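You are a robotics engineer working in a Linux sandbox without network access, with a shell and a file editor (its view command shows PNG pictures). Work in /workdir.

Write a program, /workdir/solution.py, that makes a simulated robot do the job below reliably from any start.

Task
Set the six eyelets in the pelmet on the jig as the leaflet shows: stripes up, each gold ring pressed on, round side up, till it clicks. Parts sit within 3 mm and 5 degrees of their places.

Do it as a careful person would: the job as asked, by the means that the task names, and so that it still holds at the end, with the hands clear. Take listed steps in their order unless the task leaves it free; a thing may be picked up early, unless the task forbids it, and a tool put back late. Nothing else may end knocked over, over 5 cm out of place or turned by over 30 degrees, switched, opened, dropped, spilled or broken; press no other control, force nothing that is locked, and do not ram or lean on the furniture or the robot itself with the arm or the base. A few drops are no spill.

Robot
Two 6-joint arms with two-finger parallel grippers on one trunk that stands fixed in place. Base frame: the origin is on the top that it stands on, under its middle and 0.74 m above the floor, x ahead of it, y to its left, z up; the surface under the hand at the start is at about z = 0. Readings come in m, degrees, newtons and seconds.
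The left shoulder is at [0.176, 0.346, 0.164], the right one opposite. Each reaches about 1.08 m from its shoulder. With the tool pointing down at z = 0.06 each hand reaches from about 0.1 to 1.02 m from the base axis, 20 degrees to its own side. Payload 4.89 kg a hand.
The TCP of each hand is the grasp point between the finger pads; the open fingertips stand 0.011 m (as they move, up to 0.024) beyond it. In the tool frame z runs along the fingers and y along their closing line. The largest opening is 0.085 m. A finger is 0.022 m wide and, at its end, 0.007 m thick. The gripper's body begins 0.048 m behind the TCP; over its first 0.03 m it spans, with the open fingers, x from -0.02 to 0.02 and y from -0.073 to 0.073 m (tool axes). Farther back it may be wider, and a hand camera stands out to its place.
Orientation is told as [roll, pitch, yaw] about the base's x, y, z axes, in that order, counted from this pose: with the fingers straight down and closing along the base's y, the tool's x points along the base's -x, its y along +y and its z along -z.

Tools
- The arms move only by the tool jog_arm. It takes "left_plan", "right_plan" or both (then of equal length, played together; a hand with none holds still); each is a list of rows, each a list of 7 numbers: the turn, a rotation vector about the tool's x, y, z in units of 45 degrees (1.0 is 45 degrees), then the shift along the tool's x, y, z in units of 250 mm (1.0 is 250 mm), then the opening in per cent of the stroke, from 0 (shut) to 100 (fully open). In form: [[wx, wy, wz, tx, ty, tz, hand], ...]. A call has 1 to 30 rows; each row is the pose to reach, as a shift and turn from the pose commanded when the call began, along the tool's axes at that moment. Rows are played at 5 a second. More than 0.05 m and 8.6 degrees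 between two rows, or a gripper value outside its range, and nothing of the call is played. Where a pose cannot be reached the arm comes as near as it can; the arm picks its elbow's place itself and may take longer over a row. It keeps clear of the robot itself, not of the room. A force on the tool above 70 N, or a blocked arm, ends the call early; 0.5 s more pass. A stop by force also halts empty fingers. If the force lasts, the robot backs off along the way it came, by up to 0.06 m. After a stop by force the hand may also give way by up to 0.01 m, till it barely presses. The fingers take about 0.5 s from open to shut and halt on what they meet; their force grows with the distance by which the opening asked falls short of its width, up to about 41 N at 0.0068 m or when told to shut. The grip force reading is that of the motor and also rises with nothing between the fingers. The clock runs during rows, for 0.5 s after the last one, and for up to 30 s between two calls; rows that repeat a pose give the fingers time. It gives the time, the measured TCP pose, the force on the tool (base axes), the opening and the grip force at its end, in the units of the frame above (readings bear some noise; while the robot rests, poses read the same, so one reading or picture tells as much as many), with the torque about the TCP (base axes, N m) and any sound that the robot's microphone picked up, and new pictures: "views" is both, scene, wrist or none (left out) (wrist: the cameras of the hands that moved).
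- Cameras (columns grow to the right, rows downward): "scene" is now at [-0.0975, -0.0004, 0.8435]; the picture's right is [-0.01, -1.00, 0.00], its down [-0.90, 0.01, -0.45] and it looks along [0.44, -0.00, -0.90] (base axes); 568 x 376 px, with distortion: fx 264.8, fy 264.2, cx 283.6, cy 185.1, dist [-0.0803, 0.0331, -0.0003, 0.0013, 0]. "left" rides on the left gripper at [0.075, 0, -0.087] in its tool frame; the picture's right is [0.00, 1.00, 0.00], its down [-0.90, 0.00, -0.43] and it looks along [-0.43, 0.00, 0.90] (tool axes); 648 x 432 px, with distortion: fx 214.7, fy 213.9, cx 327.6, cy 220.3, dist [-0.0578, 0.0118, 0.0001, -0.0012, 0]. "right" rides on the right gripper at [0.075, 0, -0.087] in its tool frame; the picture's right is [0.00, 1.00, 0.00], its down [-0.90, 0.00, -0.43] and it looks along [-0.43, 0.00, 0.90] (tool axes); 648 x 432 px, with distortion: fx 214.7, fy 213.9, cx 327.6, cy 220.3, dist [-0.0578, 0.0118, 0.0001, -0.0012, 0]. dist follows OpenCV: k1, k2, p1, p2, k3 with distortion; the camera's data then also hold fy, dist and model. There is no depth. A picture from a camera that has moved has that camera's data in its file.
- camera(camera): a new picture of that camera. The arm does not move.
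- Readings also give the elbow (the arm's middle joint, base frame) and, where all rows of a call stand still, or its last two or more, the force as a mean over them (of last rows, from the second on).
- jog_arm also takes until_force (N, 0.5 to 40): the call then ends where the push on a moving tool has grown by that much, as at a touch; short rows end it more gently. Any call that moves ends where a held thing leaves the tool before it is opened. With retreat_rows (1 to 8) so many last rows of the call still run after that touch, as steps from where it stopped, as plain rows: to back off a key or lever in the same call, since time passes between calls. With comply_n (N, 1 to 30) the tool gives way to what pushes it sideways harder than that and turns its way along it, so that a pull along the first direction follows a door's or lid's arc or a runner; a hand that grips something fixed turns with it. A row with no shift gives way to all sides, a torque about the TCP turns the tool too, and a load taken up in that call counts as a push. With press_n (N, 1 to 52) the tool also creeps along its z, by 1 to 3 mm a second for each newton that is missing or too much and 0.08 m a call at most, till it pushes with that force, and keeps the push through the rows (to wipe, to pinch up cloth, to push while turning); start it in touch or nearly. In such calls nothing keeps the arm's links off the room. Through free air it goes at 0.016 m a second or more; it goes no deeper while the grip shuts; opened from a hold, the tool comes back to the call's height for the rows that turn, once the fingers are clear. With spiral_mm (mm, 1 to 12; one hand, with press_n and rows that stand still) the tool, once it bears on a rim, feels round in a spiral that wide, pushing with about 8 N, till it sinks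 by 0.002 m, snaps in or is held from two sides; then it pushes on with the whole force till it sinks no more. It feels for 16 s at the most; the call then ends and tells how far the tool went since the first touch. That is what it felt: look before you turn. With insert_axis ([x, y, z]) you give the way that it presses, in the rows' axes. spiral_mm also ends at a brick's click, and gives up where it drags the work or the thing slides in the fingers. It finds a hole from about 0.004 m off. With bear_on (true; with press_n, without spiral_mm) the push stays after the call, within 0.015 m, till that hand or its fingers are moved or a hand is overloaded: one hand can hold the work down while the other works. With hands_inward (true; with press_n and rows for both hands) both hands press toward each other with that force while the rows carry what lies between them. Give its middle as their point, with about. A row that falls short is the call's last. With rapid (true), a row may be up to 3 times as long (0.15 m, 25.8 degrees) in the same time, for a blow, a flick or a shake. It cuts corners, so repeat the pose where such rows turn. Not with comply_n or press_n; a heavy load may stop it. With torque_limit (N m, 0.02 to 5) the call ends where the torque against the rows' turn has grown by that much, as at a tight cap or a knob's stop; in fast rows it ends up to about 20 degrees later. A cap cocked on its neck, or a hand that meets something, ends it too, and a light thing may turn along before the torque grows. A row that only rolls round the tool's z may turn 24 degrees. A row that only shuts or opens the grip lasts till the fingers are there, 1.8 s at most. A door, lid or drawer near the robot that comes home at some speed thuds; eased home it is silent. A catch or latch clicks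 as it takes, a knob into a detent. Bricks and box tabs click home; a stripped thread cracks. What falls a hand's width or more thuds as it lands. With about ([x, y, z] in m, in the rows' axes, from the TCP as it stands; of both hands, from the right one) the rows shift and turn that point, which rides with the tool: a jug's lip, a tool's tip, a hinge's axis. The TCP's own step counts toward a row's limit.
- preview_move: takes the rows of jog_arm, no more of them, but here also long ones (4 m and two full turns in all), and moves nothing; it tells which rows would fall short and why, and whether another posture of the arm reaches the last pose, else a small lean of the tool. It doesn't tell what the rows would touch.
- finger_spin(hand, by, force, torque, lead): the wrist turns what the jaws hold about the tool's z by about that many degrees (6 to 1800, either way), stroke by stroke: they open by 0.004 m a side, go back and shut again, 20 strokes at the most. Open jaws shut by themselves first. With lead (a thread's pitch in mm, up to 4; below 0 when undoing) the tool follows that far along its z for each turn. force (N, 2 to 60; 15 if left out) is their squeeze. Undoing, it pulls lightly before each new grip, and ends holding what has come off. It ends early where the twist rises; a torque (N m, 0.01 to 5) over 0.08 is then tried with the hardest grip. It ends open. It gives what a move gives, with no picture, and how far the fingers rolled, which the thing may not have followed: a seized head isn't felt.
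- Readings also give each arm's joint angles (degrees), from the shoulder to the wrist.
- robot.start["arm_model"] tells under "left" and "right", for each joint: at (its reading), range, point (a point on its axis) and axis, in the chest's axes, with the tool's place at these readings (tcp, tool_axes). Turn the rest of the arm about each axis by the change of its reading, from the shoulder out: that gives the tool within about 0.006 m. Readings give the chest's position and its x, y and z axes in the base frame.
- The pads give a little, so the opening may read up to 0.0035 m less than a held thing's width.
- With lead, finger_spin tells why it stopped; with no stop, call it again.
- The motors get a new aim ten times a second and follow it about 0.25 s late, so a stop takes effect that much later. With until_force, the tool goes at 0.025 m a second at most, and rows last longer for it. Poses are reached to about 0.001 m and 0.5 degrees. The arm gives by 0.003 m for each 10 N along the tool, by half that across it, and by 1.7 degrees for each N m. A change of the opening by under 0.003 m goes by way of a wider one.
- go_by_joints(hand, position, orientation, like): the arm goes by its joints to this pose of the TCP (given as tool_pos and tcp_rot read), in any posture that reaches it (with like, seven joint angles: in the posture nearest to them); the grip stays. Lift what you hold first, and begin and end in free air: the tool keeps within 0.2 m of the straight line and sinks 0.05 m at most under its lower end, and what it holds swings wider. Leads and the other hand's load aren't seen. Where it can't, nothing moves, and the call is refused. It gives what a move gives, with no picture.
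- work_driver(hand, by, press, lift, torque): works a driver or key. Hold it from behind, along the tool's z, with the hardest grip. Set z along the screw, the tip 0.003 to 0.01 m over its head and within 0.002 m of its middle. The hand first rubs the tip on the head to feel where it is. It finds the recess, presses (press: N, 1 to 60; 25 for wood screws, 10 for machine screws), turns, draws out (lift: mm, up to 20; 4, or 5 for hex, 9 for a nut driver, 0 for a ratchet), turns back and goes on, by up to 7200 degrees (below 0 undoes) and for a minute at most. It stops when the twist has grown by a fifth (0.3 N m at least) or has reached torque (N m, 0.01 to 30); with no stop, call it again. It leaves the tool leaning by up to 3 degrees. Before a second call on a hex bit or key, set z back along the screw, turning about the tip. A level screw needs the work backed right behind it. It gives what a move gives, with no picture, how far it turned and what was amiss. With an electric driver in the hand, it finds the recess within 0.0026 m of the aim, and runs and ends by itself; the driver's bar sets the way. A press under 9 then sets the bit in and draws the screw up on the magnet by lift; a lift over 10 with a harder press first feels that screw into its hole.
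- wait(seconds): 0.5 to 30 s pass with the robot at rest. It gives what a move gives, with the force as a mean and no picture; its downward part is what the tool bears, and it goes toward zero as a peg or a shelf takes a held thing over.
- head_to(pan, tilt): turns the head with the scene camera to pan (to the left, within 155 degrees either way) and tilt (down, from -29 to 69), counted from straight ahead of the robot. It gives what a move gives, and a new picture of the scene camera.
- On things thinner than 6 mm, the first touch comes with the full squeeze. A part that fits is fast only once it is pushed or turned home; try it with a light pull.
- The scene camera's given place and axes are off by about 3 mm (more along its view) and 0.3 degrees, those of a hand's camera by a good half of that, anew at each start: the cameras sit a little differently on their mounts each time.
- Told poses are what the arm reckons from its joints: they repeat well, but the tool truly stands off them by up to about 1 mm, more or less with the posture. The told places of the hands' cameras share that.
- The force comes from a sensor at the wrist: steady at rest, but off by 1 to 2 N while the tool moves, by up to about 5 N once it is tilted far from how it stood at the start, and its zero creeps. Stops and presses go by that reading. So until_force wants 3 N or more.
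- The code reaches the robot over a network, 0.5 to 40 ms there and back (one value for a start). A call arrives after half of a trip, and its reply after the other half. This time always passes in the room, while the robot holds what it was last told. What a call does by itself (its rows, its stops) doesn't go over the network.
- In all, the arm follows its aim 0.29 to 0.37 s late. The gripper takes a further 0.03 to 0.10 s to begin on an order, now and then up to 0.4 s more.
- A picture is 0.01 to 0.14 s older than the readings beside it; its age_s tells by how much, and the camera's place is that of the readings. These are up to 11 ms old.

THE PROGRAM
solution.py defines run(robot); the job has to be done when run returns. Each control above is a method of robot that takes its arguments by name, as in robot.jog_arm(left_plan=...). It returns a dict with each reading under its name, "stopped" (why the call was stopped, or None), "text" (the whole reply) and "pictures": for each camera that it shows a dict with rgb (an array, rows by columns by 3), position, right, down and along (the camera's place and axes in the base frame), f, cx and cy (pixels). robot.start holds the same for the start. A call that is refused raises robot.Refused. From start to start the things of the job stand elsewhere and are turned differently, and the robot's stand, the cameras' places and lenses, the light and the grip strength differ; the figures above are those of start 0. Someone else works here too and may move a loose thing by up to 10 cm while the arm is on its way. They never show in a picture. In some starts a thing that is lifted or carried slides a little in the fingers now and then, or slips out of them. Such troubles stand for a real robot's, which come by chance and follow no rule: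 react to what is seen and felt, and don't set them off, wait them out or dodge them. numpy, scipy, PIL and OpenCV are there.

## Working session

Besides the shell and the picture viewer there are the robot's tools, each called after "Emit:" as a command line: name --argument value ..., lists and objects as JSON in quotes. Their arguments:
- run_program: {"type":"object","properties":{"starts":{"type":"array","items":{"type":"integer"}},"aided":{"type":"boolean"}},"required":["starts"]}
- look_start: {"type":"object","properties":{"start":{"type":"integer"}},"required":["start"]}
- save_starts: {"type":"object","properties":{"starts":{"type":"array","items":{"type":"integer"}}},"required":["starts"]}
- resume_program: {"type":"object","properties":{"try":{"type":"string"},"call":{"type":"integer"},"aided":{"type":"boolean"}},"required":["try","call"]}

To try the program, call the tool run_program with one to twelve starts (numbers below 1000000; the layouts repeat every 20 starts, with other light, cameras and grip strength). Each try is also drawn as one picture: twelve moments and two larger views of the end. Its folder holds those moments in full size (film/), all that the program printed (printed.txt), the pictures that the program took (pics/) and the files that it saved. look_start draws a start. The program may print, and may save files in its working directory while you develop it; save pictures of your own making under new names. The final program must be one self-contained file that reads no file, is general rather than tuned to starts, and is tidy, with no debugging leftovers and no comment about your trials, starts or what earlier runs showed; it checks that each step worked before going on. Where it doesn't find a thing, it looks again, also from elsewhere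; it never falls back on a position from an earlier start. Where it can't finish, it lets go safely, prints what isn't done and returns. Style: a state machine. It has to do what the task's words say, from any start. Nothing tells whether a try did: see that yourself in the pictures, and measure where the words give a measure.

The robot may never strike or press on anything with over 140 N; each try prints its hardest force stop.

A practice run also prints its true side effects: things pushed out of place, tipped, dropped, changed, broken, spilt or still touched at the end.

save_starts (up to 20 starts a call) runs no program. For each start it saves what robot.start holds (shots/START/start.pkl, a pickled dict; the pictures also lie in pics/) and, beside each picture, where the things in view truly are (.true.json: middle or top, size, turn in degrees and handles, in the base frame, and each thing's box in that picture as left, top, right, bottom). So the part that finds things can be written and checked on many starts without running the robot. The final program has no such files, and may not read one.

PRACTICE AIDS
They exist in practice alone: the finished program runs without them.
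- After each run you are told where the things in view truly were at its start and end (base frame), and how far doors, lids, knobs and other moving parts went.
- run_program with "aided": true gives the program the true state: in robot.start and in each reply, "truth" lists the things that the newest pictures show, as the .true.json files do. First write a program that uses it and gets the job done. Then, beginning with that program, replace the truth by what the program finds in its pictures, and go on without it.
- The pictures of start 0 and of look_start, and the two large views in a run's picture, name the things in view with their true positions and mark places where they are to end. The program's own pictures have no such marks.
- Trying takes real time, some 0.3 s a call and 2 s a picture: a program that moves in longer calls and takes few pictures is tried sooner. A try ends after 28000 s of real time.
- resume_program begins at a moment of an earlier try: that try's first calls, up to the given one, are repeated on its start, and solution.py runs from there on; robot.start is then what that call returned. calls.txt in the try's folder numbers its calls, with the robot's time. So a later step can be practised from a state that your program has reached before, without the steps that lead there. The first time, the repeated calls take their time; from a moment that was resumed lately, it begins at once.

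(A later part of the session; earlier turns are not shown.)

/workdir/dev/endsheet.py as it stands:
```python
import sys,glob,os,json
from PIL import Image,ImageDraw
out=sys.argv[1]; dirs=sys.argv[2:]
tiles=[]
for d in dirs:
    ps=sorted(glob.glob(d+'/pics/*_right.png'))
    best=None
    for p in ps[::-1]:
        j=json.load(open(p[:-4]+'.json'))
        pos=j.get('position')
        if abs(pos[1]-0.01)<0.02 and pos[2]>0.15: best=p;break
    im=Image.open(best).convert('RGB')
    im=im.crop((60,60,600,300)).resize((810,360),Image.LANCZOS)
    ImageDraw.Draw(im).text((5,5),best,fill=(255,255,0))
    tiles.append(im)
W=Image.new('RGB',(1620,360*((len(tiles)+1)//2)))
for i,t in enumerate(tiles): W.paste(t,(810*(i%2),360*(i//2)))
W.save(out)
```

Emit:
run_program --starts '[1014,2735,4116,7553,12480,33901,58202,90147,140008,271829,414214,577215]'

```text
start 1014: the program ran to its end; ended at 407 s after 244 calls; force stops 0; side effects: none; picture: runs/050_start1014/film.png
truly, at the start (base frame, m): buckram strip middle [0.41, 0.235, 0.025], turned -90.0 degrees; striped pelmet middle [0.414, -0.306, 0.026], turned -85.0 degrees; eyelet collar middle [0.23, 0.472, 0.014], turned -96.0 degrees; eyelet collar middle [0.222, 0.399, 0.014], turned -96.0 degrees; eyelet collar middle [0.215, 0.327, 0.014], turned -96.0 degrees; eyelet collar middle [0.301, 0.465, 0.014], turned -96.0 degrees; eyelet collar middle [0.294, 0.392, 0.014], turned -96.0 degrees; eyelet collar middle [0.287, 0.32, 0.014], turned -96.0 degrees; eyelet ring middle [0.217, -0.297, 0.009], turned -98.0 degrees; eyelet ring middle [0.206, -0.369, 0.009], turned -98.0 degrees; eyelet ring middle [0.196, -0.442, 0.009], turned -98.0 degrees; eyelet ring middle [0.288, -0.308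, 0.009], turned -98.0 degrees; eyelet ring middle [0.278, -0.38, 0.009], turned -98.0 degrees; eyelet ring middle [0.267, -0.452, 0.009], turned -98.0 degrees; leaflet middle [0.617, -0.036, 0.133], turned -90.0 degrees; buckram rest middle [0.41, 0.235, 0.012], turned -90.0 degrees
truly, at the end (base frame, m): buckram strip middle [0.271, 0.01, 0.029], turned -90.0 degrees; striped pelmet middle [0.244, 0.009, 0.031], turned -90.0 degrees; eyelet collar middle [0.27, 0.185, 0.029], turned -143.0 degrees; eyelet collar middle [0.271, 0.045, 0.029], turned -119.0 degrees; eyelet collar middle [0.271, -0.095, 0.029], turned -95.0 degrees; eyelet collar middle [0.27, 0.115, 0.029], turned -137.0 degrees; eyelet collar middle [0.271, -0.025, 0.029], turned -118.0 degrees; eyelet collar middle [0.271, -0.165, 0.029], turned -103.0 degrees; eyelet ring middle [0.27, 0.185, 0.037], turned -107.0 degrees; eyelet ring middle [0.271, 0.045, 0.037], turned -87.0 degrees; eyelet ring middle [0.271, -0.095, 0.037], turned -56.0 degrees; eyelet ring middle [0.27, 0.115, 0.037], turned -95.0 degrees; eyelet ring middle [0.271, -0.025, 0.037], turned -79.0 degrees; eyelet ring middle [0.271, -0.165, 0.037], turned -60.0 degrees; pelmet rest middle [0.415, -0.306, 0.012], turned -85.0 degrees; back ring tray middle [0.258, 0.396, 0.005], turned -96.0 degrees
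pelmet: the right hand was stopped: stopped in row 9 (right hand): the held thing left the tool; the commanded pose is now the measured one

start 2735: the program ran to its end; ended at 389 s after 232 calls; force stops 0; side effects: none; picture: runs/050_start2735/film.png
truly, at the start (base frame, m): buckram strip middle [0.392, 0.256, 0.025], turned -90.0 degrees; striped pelmet middle [0.402, -0.27, 0.026], turned -90.0 degrees; eyelet collar middle [0.207, 0.305, 0.014], turned -85.0 degrees; eyelet collar middle [0.267, 0.456, 0.014], turned -85.0 degrees; eyelet collar middle [0.273, 0.383, 0.014], turned -85.0 degrees; eyelet collar middle [0.279, 0.31, 0.014], turned -85.0 degrees; eyelet ring middle [0.212, -0.282, 0.009], turned -91.0 degrees; eyelet ring middle [0.211, -0.355, 0.009], turned -91.0 degrees; eyelet ring middle [0.21, -0.428, 0.009], turned -91.0 degrees; eyelet ring middle [0.284, -0.283, 0.009], turned -91.0 degrees; eyelet ring middle [0.283, -0.356, 0.009], turned -91.0 degrees; eyelet ring middle [0.282, -0.429, 0.009], turned -91.0 degrees; leaflet middle [0.597, 0.054, 0.133], turned -94.0 degrees; pelmet rest middle [0.403, -0.27, 0.012], turned -90.0 degrees; buckram rest middle [0.392, 0.256, 0.012], turned -90.0 degrees; eyelet setting jig middle [0.245, 0.01, 0.019], turned -90.0 degrees
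truly, at the end (base frame, m): buckram strip middle [0.27, 0.011, 0.029], turned -90.0 degrees; striped pelmet middle [0.243, 0.01, 0.031], turned -90.0 degrees; eyelet collar middle [0.271, 0.186, 0.029], turned -129.0 degrees; eyelet collar middle [0.27, -0.024, 0.029], turned -100.0 degrees; eyelet collar middle [0.269, -0.165, 0.029], turned -76.0 degrees; eyelet collar middle [0.271, 0.116, 0.029], turned -126.0 degrees; eyelet collar middle [0.27, 0.046, 0.029], turned -106.0 degrees; eyelet collar middle [0.27, -0.094, 0.029], turned -89.0 degrees; eyelet ring middle [0.271, 0.116, 0.037], turned -101.0 degrees; eyelet ring middle [0.27, -0.024, 0.037], turned -82.0 degrees; eyelet ring middle [0.269, -0.165, 0.037], turned -59.0 degrees; eyelet ring middle [0.271, 0.186, 0.037], turned -95.0 degrees; eyelet ring middle [0.27, -0.094, 0.037], turned -59.0 degrees; pelmet rest middle [0.403, -0.27, 0.012], turned -90.0 degrees; buckram rest middle [0.392, 0.256, 0.012], turned -90.0 degrees; front ring tray middle [0.247, -0.356, 0.005], turned -91.0 degrees

start 4116: the program ran to its end; ended at 389 s after 237 calls; force stops 0; side effects: none; picture: runs/050_start4116/film.png
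truly, at the start (base frame, m): buckram strip middle [0.401, 0.263, 0.025], turned -91.0 degrees; striped pelmet middle [0.415, -0.221, 0.026], turned -89.0 degrees; eyelet collar middle [0.214, 0.456, 0.014], turned -90.0 degrees; eyelet collar middle [0.214, 0.383, 0.014], turned -90.0 degrees; eyelet collar middle [0.214, 0.31, 0.014], turned -90.0 degrees; eyelet collar middle [0.286, 0.456, 0.014], turned -90.0 degrees; eyelet collar middle [0.286, 0.383, 0.014], turned -90.0 degrees; eyelet collar middle [0.286, 0.31, 0.014], turned -90.0 degrees; eyelet ring middle [0.217, -0.285, 0.009], turned -93.0 degrees; eyelet ring middle [0.214, -0.358, 0.009], turned -93.0 degrees; eyelet ring middle [0.211, -0.431, 0.009], turned -93.0 degrees; eyelet ring middle [0.289, -0.288, 0.009], turned -93.0 degrees; eyelet ring middle [0.286, -0.361, 0.009], turned -93.0 degrees; eyelet ring middle [0.283, -0.434, 0.009], turned -93.0 degrees; buckram rest middle [0.401, 0.263, 0.012], turned -91.0 degrees; leaflet middle [0.606, 0.039, 0.133], turned -88.0 degrees
truly, at the end (base frame, m): buckram strip middle [0.271, 0.01, 0.029], turned -90.0 degrees; striped pelmet middle [0.243, 0.011, 0.031], turned -90.0 degrees; eyelet collar middle [0.271, 0.185, 0.029], turned -135.0 degrees; eyelet collar middle [0.27, -0.095, 0.029], turned -106.0 degrees; eyelet collar middle [0.27, -0.025, 0.029], turned -97.0 degrees; eyelet collar middle [0.271, 0.116, 0.029], turned -131.0 degrees; eyelet collar middle [0.271, 0.045, 0.029], turned -111.0 degrees; eyelet collar middle [0.27, -0.165, 0.029], turned -94.0 degrees; eyelet ring middle [0.271, 0.185, 0.037], turned -103.0 degrees; eyelet ring middle [0.27, -0.025, 0.037], turned -85.0 degrees; eyelet ring middle [0.27,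 -0.165, 0.037], turned -59.0 degrees; eyelet ring middle [0.271, 0.116, 0.037], turned -93.0 degrees; eyelet ring middle [0.271, 0.045, 0.037], turned -77.0 degrees; eyelet ring middle [0.27, -0.095, 0.037], turned -59.0 degrees; buckram rest middle [0.401, 0.263, 0.012], turned -91.0 degrees; back ring tray middle [0.25, 0.383, 0.005], turned -90.0 degrees

start 7553: the program ran to its end; ended at 398 s after 244 calls; force stops 0; side effects: none; picture: runs/050_start7553/film.png
truly, at the start (base frame, m): buckram strip middle [0.402, 0.284, 0.025], turned -93.0 degrees; striped pelmet middle [0.396, -0.222, 0.026], turned -89.0 degrees; eyelet collar middle [0.199, 0.466, 0.014], turned -86.0 degrees; eyelet collar middle [0.204, 0.394, 0.014], turned -86.0 degrees; eyelet collar middle [0.208, 0.321, 0.014], turned -86.0 degrees; eyelet collar middle [0.271, 0.471, 0.014], turned -86.0 degrees; eyelet collar middle [0.276, 0.398, 0.014], turned -86.0 degrees; eyelet collar middle [0.28, 0.325, 0.014], turned -86.0 degrees; eyelet ring middle [0.212, -0.287, 0.009], turned -92.0 degrees; eyelet ring middle [0.209, -0.36, 0.009], turned -92.0 degrees; eyelet ring middle [0.206, -0.433, 0.009], turned -92.0 degrees; eyelet ring middle [0.284, -0.29, 0.009], turned -92.0 degrees; eyelet ring middle [0.281, -0.363, 0.009], turned -92.0 degrees; eyelet ring middle [0.278, -0.436, 0.009], turned -92.0 degrees; leaflet middle [0.593, -0.059, 0.133], turned -87.0 degrees; pelmet rest middle [0.397, -0.222, 0.012], turned -89.0 degrees
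truly, at the end (base frame, m): buckram strip middle [0.271, 0.01, 0.029], turned -90.0 degrees; striped pelmet middle [0.243, 0.011, 0.031], turned -90.0 degrees; eyelet collar middle [0.27, 0.185, 0.029], turned -135.0 degrees; eyelet collar middle [0.27, 0.045, 0.029], turned -106.0 degrees; eyelet collar middle [0.271, -0.165, 0.029], turned -82.0 degrees; eyelet collar middle [0.271, 0.116, 0.029], turned -131.0 degrees; eyelet collar middle [0.271, -0.025, 0.029], turned -108.0 degrees; eyelet collar middle [0.271, -0.094, 0.029], turned -94.0 degrees; eyelet ring middle [0.271, 0.116, 0.037], turned -103.0 degrees; eyelet ring middle [0.271, -0.025, 0.037], turned -84.0 degrees; eyelet ring middle [0.271, -0.165, 0.037], turned -57.0 degrees; eyelet ring middle [0.27, 0.185, 0.037], turned -93.0 degrees; eyelet ring middle [0.27, 0.045, 0.037], turned -77.0 degrees; eyelet ring middle [0.271, -0.094, 0.037], turned -58.0 degrees; buckram rest middle [0.402, 0.284, 0.012], turned -93.0 degrees; front ring tray middle [0.245, -0.362, 0.005], turned -92.0 degrees

start 12480: the program ran to its end; ended at 380 s after 236 calls; force stops 0; side effects: none; picture: runs/050_start12480/film.png
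truly, at the start (base frame, m): buckram strip middle [0.414, 0.277, 0.025], turned -90.0 degrees; striped pelmet middle [0.409, -0.215, 0.026], turned -90.0 degrees; eyelet collar middle [0.197, 0.446, 0.014], turned -89.0 degrees; eyelet collar middle [0.198, 0.373, 0.014], turned -89.0 degrees; eyelet collar middle [0.2, 0.3, 0.014], turned -89.0 degrees; eyelet collar middle [0.269, 0.447, 0.014], turned -89.0 degrees; eyelet collar middle [0.27, 0.374, 0.014], turned -89.0 degrees; eyelet collar middle [0.272, 0.301, 0.014], turned -89.0 degrees; eyelet ring middle [0.204, -0.306, 0.009], turned -91.0 degrees; eyelet ring middle [0.203, -0.379, 0.009], turned -91.0 degrees; eyelet ring middle [0.203, -0.452, 0.009], turned -91.0 degrees; eyelet ring middle [0.276, -0.306, 0.009], turned -91.0 degrees; eyelet ring middle [0.275, -0.379, 0.009], turned -91.0 degrees; eyelet ring middle [0.275, -0.452, 0.009], turned -91.0 degrees; back ring tray middle [0.234, 0.374, 0.005], turned -89.0 degrees; pelmet rest middle [0.41, -0.215, 0.012], turned -90.0 degrees
truly, at the end (base frame, m): buckram strip middle [0.271, 0.01, 0.029], turned -90.0 degrees; striped pelmet middle [0.243, 0.01, 0.031], turned -90.0 degrees; eyelet collar middle [0.269, 0.186, 0.029], turned -131.0 degrees; eyelet collar middle [0.27, 0.044, 0.029], turned -101.0 degrees; eyelet collar middle [0.271, -0.095, 0.029], turned -75.0 degrees; eyelet collar middle [0.269, 0.115, 0.029], turned -127.0 degrees; eyelet collar middle [0.27, -0.025, 0.029], turned -106.0 degrees; eyelet collar middle [0.271, -0.165, 0.029], turned -89.0 degrees; eyelet ring middle [0.27, -0.025, 0.037], turned -76.0 degrees; eyelet ring middle [0.271, -0.165, 0.037], turned -48.0 degrees; eyelet ring middle [0.269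, 0.186, 0.037], turned -88.0 degrees; eyelet ring middle [0.271, -0.095, 0.037], turned -53.0 degrees; buckram rest middle [0.414, 0.277, 0.012], turned -90.0 degrees; front ring tray middle [0.239, -0.379, 0.005], turned -91.0 degrees; back ring tray middle [0.234, 0.374, 0.005], turned -89.0 degrees; pelmet rest middle [0.41, -0.215, 0.012], turned -90.0 degrees

start 33901: the program ran to its end; ended at 375 s after 236 calls; force stops 0; side effects: none; picture: runs/050_start33901/film.png
truly, at the start (base frame, m): buckram strip middle [0.414, 0.257, 0.025], turned -93.0 degrees; striped pelmet middle [0.409, -0.215, 0.026], turned -90.0 degrees; eyelet collar middle [0.216, 0.463, 0.014], turned -90.0 degrees; eyelet collar middle [0.216, 0.39, 0.014], turned -90.0 degrees; eyelet collar middle [0.216, 0.317, 0.014], turned -90.0 degrees; eyelet collar middle [0.288, 0.463, 0.014], turned -90.0 degrees; eyelet collar middle [0.288, 0.39, 0.014], turned -90.0 degrees; eyelet collar middle [0.288, 0.317, 0.014], turned -90.0 degrees; eyelet ring middle [0.198, -0.301, 0.009], turned -86.0 degrees; eyelet ring middle [0.202, -0.374, 0.009], turned -86.0 degrees; eyelet ring middle [0.207, -0.447, 0.009], turned -86.0 degrees; eyelet ring middle [0.27, -0.297, 0.009], turned -86.0 degrees; eyelet ring middle [0.274, -0.37, 0.009], turned -86.0 degrees; eyelet ring middle [0.279, -0.443, 0.009], turned -86.0 degrees; leaflet middle [0.588, 0.05, 0.133], turned -90.0 degrees; pelmet rest middle [0.41, -0.215, 0.012], turned -90.0 degrees
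truly, at the end (base frame, m): buckram strip middle [0.271, 0.01, 0.029], turned -90.0 degrees; striped pelmet middle [0.243, 0.01, 0.031], turned -90.0 degrees; eyelet collar middle [0.27, 0.185, 0.029], turned -135.0 degrees; eyelet collar middle [0.271, 0.045, 0.029], turned -108.0 degrees; eyelet collar middle [0.271, -0.095, 0.029], turned -86.0 degrees; eyelet collar middle [0.271, 0.115, 0.029], turned -131.0 degrees; eyelet collar middle [0.271, -0.025, 0.029], turned -113.0 degrees; eyelet collar middle [0.271, -0.166, 0.029], turned -95.0 degrees; eyelet ring middle [0.271, 0.115, 0.037], turned -97.0 degrees; eyelet ring middle [0.271, -0.025, 0.037], turned -75.0 degrees; eyelet ring middle [0.271, -0.166, 0.037], turned -47.0 degrees; eyelet ring middle [0.27, 0.185, 0.037], turned -87.0 degrees; eyelet ring middle [0.271, 0.045, 0.037], turned -70.0 degrees; eyelet ring middle [0.271, -0.095, 0.037], turned -51.0 degrees; buckram rest middle [0.414, 0.257, 0.012], turned -93.0 degrees; back ring tray middle [0.252, 0.39, 0.005], turned -90.0 degrees

start 58202: the program ran to its end; ended at 392 s after 235 calls; force stops 0; side effects: none; picture: runs/050_start58202/film.png
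truly, at the start (base frame, m): buckram strip middle [0.406, 0.272, 0.025], turned -89.0 degrees; striped pelmet middle [0.395, -0.22, 0.026], turned -91.0 degrees; eyelet collar middle [0.206, 0.452, 0.014], turned -92.0 degrees; eyelet collar middle [0.203, 0.379, 0.014], turned -92.0 degrees; eyelet collar middle [0.2, 0.306, 0.014], turned -92.0 degrees; eyelet collar middle [0.277, 0.45, 0.014], turned -92.0 degrees; eyelet collar middle [0.275, 0.377, 0.014], turned -92.0 degrees; eyelet collar middle [0.272, 0.304, 0.014], turned -92.0 degrees; eyelet ring middle [0.214, -0.29, 0.009], turned -90.0 degrees; eyelet ring middle [0.214, -0.363, 0.009], turned -90.0 degrees; eyelet ring middle [0.214, -0.436, 0.009], turned -90.0 degrees; eyelet ring middle [0.286, -0.29, 0.009], turned -90.0 degrees; eyelet ring middle [0.286, -0.363, 0.009], turned -90.0 degrees; eyelet ring middle [0.286, -0.436, 0.009], turned -90.0 degrees; leaflet middle [0.585, 0.028, 0.133], turned -89.0 degrees; buckram rest middle [0.406, 0.272, 0.012], turned -89.0 degrees
truly, at the end (base frame, m): buckram strip middle [0.27, 0.01, 0.029], turned -90.0 degrees; striped pelmet middle [0.243, 0.01, 0.031], turned -90.0 degrees; eyelet collar middle [0.27, 0.186, 0.029], turned -135.0 degrees; eyelet collar middle [0.27, 0.045, 0.029], turned -106.0 degrees; eyelet collar middle [0.27, -0.095, 0.029], turned -82.0 degrees; eyelet collar middle [0.27, 0.115, 0.029], turned -131.0 degrees; eyelet collar middle [0.27, -0.025, 0.029], turned -110.0 degrees; eyelet collar middle [0.27, -0.165, 0.029], turned -93.0 degrees; eyelet ring middle [0.27, 0.115, 0.037], turned -100.0 degrees; eyelet ring middle [0.27, -0.025, 0.037], turned -81.0 degrees; eyelet ring middle [0.27, -0.165, 0.037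], turned -55.0 degrees; eyelet ring middle [0.27, 0.186, 0.037], turned -90.0 degrees; eyelet ring middle [0.27, -0.095, 0.037], turned -56.0 degrees; buckram rest middle [0.406, 0.272, 0.012], turned -89.0 degrees; front ring tray middle [0.25, -0.363, 0.005], turned -90.0 degrees; back ring tray middle [0.239, 0.378, 0.005], turned -92.0 degrees

start 90147: the program ran to its end; ended at 398 s after 235 calls; force stops 0; side effects: none; picture: runs/050_start90147/film.png
truly, at the start (base frame, m): buckram strip middle [0.417, 0.281, 0.025], turned -95.0 degrees; striped pelmet middle [0.405, -0.237, 0.026], turned -94.0 degrees; eyelet collar middle [0.217, 0.458, 0.014], turned -97.0 degrees; eyelet collar middle [0.209, 0.386, 0.014], turned -97.0 degrees; eyelet collar middle [0.2, 0.313, 0.014], turned -97.0 degrees; eyelet collar middle [0.289, 0.45, 0.014], turned -97.0 degrees; eyelet collar middle [0.28, 0.377, 0.014], turned -97.0 degrees; eyelet collar middle [0.272, 0.305, 0.014], turned -97.0 degrees; eyelet ring middle [0.205, -0.304, 0.009], turned -89.0 degrees; eyelet ring middle [0.206, -0.377, 0.009], turned -89.0 degrees; eyelet ring middle [0.207, -0.45, 0.009], turned -89.0 degrees; eyelet ring middle [0.277, -0.303, 0.009], turned -89.0 degrees; eyelet ring middle [0.278, -0.376, 0.009], turned -89.0 degrees; eyelet ring middle [0.279, -0.449, 0.009], turned -89.0 degrees; leaflet middle [0.609, -0.014, 0.133], turned -90.0 degrees; buckram rest middle [0.417, 0.281, 0.012], turned -95.0 degrees
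truly, at the end (base frame, m): buckram strip middle [0.27, 0.01, 0.029], turned -90.0 degrees; striped pelmet middle [0.243, 0.01, 0.031], turned -90.0 degrees; eyelet collar middle [0.271, 0.186, 0.029], turned -138.0 degrees; eyelet collar middle [0.27, 0.045, 0.029], turned -114.0 degrees; eyelet collar middle [0.271, -0.165, 0.029], turned -87.0 degrees; eyelet collar middle [0.27, 0.116, 0.029], turned -135.0 degrees; eyelet collar middle [0.27, -0.095, 0.029], turned -116.0 degrees; eyelet collar middle [0.27, -0.025, 0.029], turned -94.0 degrees; eyelet ring middle [0.27, 0.116, 0.037], turned -97.0 degrees; eyelet ring middle [0.27, -0.025, 0.037], turned -76.0 degrees; eyelet ring middle [0.271, -0.165, 0.037], turned -48.0 degrees; eyelet ring middle [0.271, 0.186, 0.037], turned -88.0 degrees; eyelet ring middle [0.27, 0.045, 0.037], turned -70.0 degrees; eyelet ring middle [0.27, -0.095, 0.037], turned -51.0 degrees; buckram rest middle [0.417, 0.281, 0.012], turned -95.0 degrees; back ring tray middle [0.245, 0.382, 0.005], turned -97.0 degrees
collar 1: the left hand was stopped: stopped in row 14 (left hand): the held thing left the tool; the commanded pose is now the measured one

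start 140008: the program ran to its end; ended at 387 s after 230 calls; force stops 0; side effects: none; picture: runs/050_start140008/film.png
truly, at the start (base frame, m): buckram strip middle [0.42, 0.291, 0.025], turned -88.0 degrees; striped pelmet middle [0.401, -0.215, 0.026], turned -93.0 degrees; eyelet collar middle [0.193, 0.456, 0.014], turned -77.0 degrees; eyelet collar middle [0.209, 0.385, 0.014], turned -77.0 degrees; eyelet collar middle [0.225, 0.314, 0.014], turned -77.0 degrees; eyelet collar middle [0.263, 0.472, 0.014], turned -77.0 degrees; eyelet collar middle [0.279, 0.401, 0.014], turned -77.0 degrees; eyelet collar middle [0.295, 0.329, 0.014], turned -77.0 degrees; eyelet ring middle [0.211, -0.297, 0.009], turned -89.0 degrees; eyelet ring middle [0.213, -0.37, 0.009], turned -89.0 degrees; eyelet ring middle [0.215, -0.443, 0.009], turned -89.0 degrees; eyelet ring middle [0.283, -0.295, 0.009], turned -89.0 degrees; eyelet ring middle [0.285, -0.368, 0.009], turned -89.0 degrees; eyelet ring middle [0.287, -0.441, 0.009], turned -89.0 degrees; leaflet middle [0.597, 0.017, 0.133], turned -91.0 degrees; buckram rest middle [0.42, 0.291, 0.012], turned -88.0 degrees
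truly, at the end (base frame, m): buckram strip middle [0.27, 0.01, 0.029], turned -90.0 degrees; striped pelmet middle [0.243, 0.01, 0.031], turned -90.0 degrees; eyelet collar middle [0.27, 0.115, 0.029], turned -126.0 degrees; eyelet collar middle [0.271, -0.025, 0.029], turned -95.0 degrees; eyelet collar middle [0.271, -0.165, 0.029], turned -74.0 degrees; eyelet collar middle [0.269, 0.186, 0.029], turned -122.0 degrees; eyelet collar middle [0.271, 0.045, 0.029], turned -103.0 degrees; eyelet collar middle [0.271, -0.095, 0.029], turned -86.0 degrees; eyelet ring middle [0.27, 0.115, 0.037], turned -97.0 degrees; eyelet ring middle [0.271, -0.025, 0.037], turned -78.0 degrees; eyelet ring middle [0.271, -0.165, 0.037], turned -50.0 degrees; eyelet ring middle [0.269, 0.186, 0.037], turned -88.0 degrees; eyelet ring middle [0.271, 0.045, 0.037], turned -72.0 degrees; eyelet ring middle [0.271, -0.095, 0.037], turned -54.0 degrees; buckram rest middle [0.42, 0.291, 0.012], turned -88.0 degrees; front ring tray middle [0.249, -0.369, 0.005], turned -89.0 degrees

start 271829: the program ran to its end; ended at 393 s after 230 calls; force stops 0; side effects: none; picture: runs/050_start271829/film.png
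truly, at the start (base frame, m): buckram strip middle [0.397, 0.252, 0.025], turned -88.0 degrees; striped pelmet middle [0.396, -0.217, 0.026], turned -89.0 degrees; eyelet collar middle [0.196, 0.452, 0.014], turned -89.0 degrees; eyelet collar middle [0.197, 0.379, 0.014], turned -89.0 degrees; eyelet collar middle [0.198, 0.306, 0.014], turned -89.0 degrees; eyelet collar middle [0.268, 0.453, 0.014], turned -89.0 degrees; eyelet collar middle [0.269, 0.38, 0.014], turned -89.0 degrees; eyelet collar middle [0.27, 0.307, 0.014], turned -89.0 degrees; eyelet ring middle [0.2, -0.29, 0.009], turned -90.0 degrees; eyelet ring middle [0.2, -0.363, 0.009], turned -90.0 degrees; eyelet ring middle [0.201, -0.436, 0.009], turned -90.0 degrees; eyelet ring middle [0.272, -0.289, 0.009], turned -90.0 degrees; eyelet ring middle [0.272, -0.362, 0.009], turned -90.0 degrees; eyelet ring middle [0.273, -0.435, 0.009], turned -90.0 degrees; leaflet middle [0.605, -0.039, 0.133], turned -90.0 degrees; back ring tray middle [0.233, 0.38, 0.005], turned -89.0 degrees
truly, at the end (base frame, m): buckram strip middle [0.271, 0.01, 0.029], turned -90.0 degrees; striped pelmet middle [0.244, 0.01, 0.031], turned -90.0 degrees; eyelet collar middle [0.27, 0.115, 0.029], turned -133.0 degrees; eyelet collar middle [0.271, 0.046, 0.029], turned -103.0 degrees; eyelet collar middle [0.27, -0.025, 0.029], turned -78.0 degrees; eyelet collar middle [0.271, 0.186, 0.029], turned -103.0 degrees; eyelet collar middle [0.27, -0.095, 0.029], turned -108.0 degrees; eyelet collar middle [0.271, -0.165, 0.029], turned -90.0 degrees; eyelet ring middle [0.27, 0.115, 0.037], turned -99.0 degrees; eyelet ring middle [0.27, -0.025, 0.037], turned -82.0 degrees; eyelet ring middle [0.271, -0.165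, 0.037], turned -54.0 degrees; eyelet ring middle [0.271, 0.186, 0.037], turned -91.0 degrees; eyelet ring middle [0.271, 0.046, 0.037], turned -75.0 degrees; eyelet ring middle [0.27, -0.095, 0.037], turned -55.0 degrees; buckram rest middle [0.397, 0.252, 0.012], turned -88.0 degrees; front ring tray middle [0.236, -0.362, 0.005], turned -90.0 degrees

start 414214: the program ran to its end; ended at 390 s after 231 calls; force stops 0; side effects: none; picture: runs/050_start414214/film.png
truly, at the start (base frame, m): buckram strip middle [0.41, 0.235, 0.025], turned -90.0 degrees; striped pelmet middle [0.415, -0.306, 0.026], turned -85.0 degrees; eyelet collar middle [0.23, 0.472, 0.014], turned -96.0 degrees; eyelet collar middle [0.222, 0.4, 0.014], turned -96.0 degrees; eyelet collar middle [0.215, 0.327, 0.014], turned -96.0 degrees; eyelet collar middle [0.301, 0.465, 0.014], turned -96.0 degrees; eyelet collar middle [0.294, 0.392, 0.014], turned -96.0 degrees; eyelet collar middle [0.287, 0.32, 0.014], turned -96.0 degrees; eyelet ring middle [0.217, -0.297, 0.009], turned -98.0 degrees; eyelet ring middle [0.207, -0.369, 0.009], turned -98.0 degrees; eyelet ring middle [0.196, -0.442, 0.009], turned -98.0 degrees; eyelet ring middle [0.288, -0.307, 0.009], turned -98.0 degrees; eyelet ring middle [0.278, -0.38, 0.009], turned -98.0 degrees; eyelet ring middle [0.267, -0.452, 0.009], turned -98.0 degrees; leaflet middle [0.617, -0.036, 0.133], turned -90.0 degrees; back ring tray middle [0.258, 0.396, 0.005], turned -96.0 degrees
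truly, at the end (base frame, m): buckram strip middle [0.271, 0.01, 0.029], turned -90.0 degrees; striped pelmet middle [0.243, 0.01, 0.031], turned -90.0 degrees; eyelet collar middle [0.27, 0.185, 0.029], turned -142.0 degrees; eyelet collar middle [0.27, 0.045, 0.029], turned -118.0 degrees; eyelet collar middle [0.271, -0.095, 0.029], turned -95.0 degrees; eyelet collar middle [0.27, 0.115, 0.029], turned -136.0 degrees; eyelet collar middle [0.271, -0.026, 0.029], turned -106.0 degrees; eyelet collar middle [0.271, -0.165, 0.029], turned -102.0 degrees; eyelet ring middle [0.27, 0.185, 0.037], turned -105.0 degrees; eyelet ring middle [0.27, 0.045, 0.037], turned -87.0 degrees; eyelet ring middle [0.271, -0.095, 0.037], turned -59.0 degrees; eyelet ring middle [0.27, 0.115, 0.037], turned -95.0 degrees; eyelet ring middle [0.271, -0.026, 0.037], turned -79.0 degrees; eyelet ring middle [0.271, -0.165, 0.037], turned -60.0 degrees; pelmet rest middle [0.415, -0.306, 0.012], turned -85.0 degrees; back ring tray middle [0.258, 0.396, 0.005], turned -96.0 degrees

start 577215: the simulator could not run this start; take another
```

```bash
cd /workdir; ls -d runs/050_*; for d in runs/050_start*; do echo "== $d"; cat $d/printed.txt; done; python dev/endsheet.py /tmp/e50.png $(for d in runs/050_start*; do [ -d $d/pics ] && [ "$d" != runs/050_start577215 ] && echo $d; done); cmp solution.py solution_v3.py && echo same; grep -n -i "truth\|open(\|import " solution.py; python -m pyflakes solution.py 2>&1 | head
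```

```text
runs/050_start1014
runs/050_start12480
runs/050_start140008
runs/050_start271829
runs/050_start2735
runs/050_start33901
runs/050_start4116
runs/050_start414214
runs/050_start58202
runs/050_start7553
runs/050_start90147
== runs/050_start1014
pelmet: the right hand was stopped: stopped in row 9 (right hand): the held thing left the tool; the commanded pose is now the measured one
== runs/050_start12480
== runs/050_start140008
== runs/050_start271829
== runs/050_start2735
== runs/050_start33901
== runs/050_start4116
== runs/050_start414214
== runs/050_start58202
== runs/050_start7553
== runs/050_start90147
collar 1: the left hand was stopped: stopped in row 14 (left hand): the held thing left the tool; the commanded pose is now the measured one
same
7:import math
8:from dataclasses import dataclass
9:from enum import Enum, auto
11:import cv2
12:import numpy as np
13:from scipy import ndimage
14:from scipy.spatial.transform import Rotation
python3.13: No module named pyflakes
```

View /tmp/e50.png

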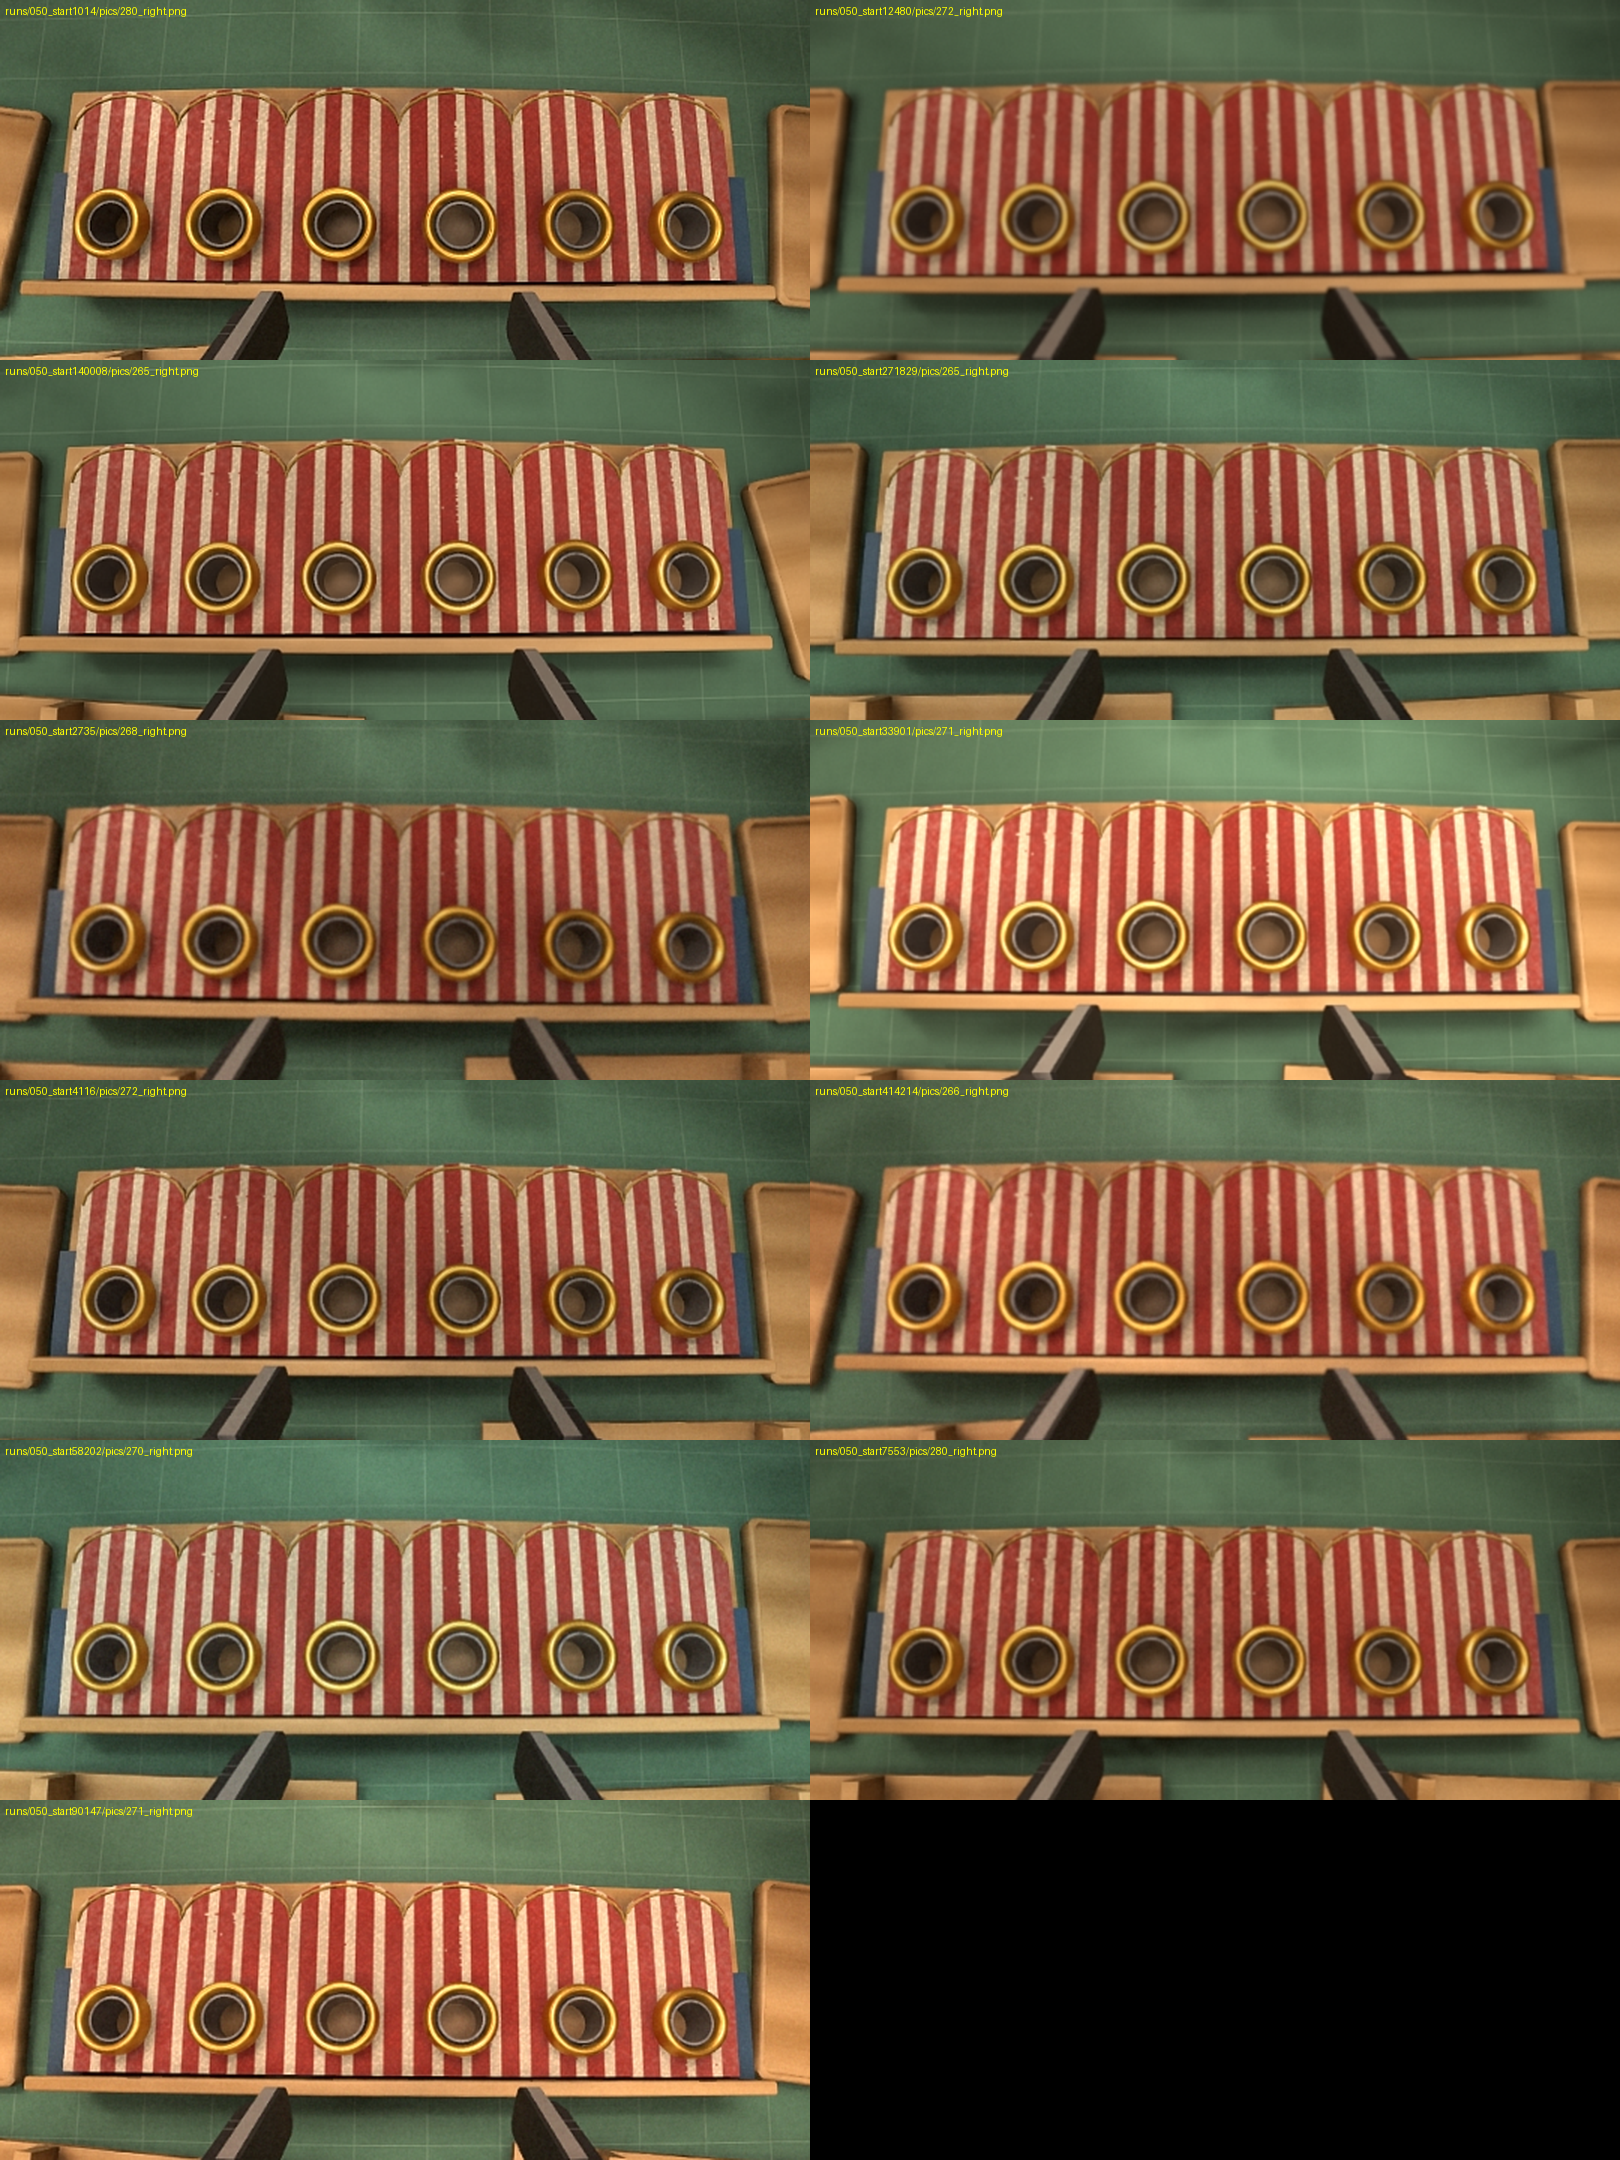

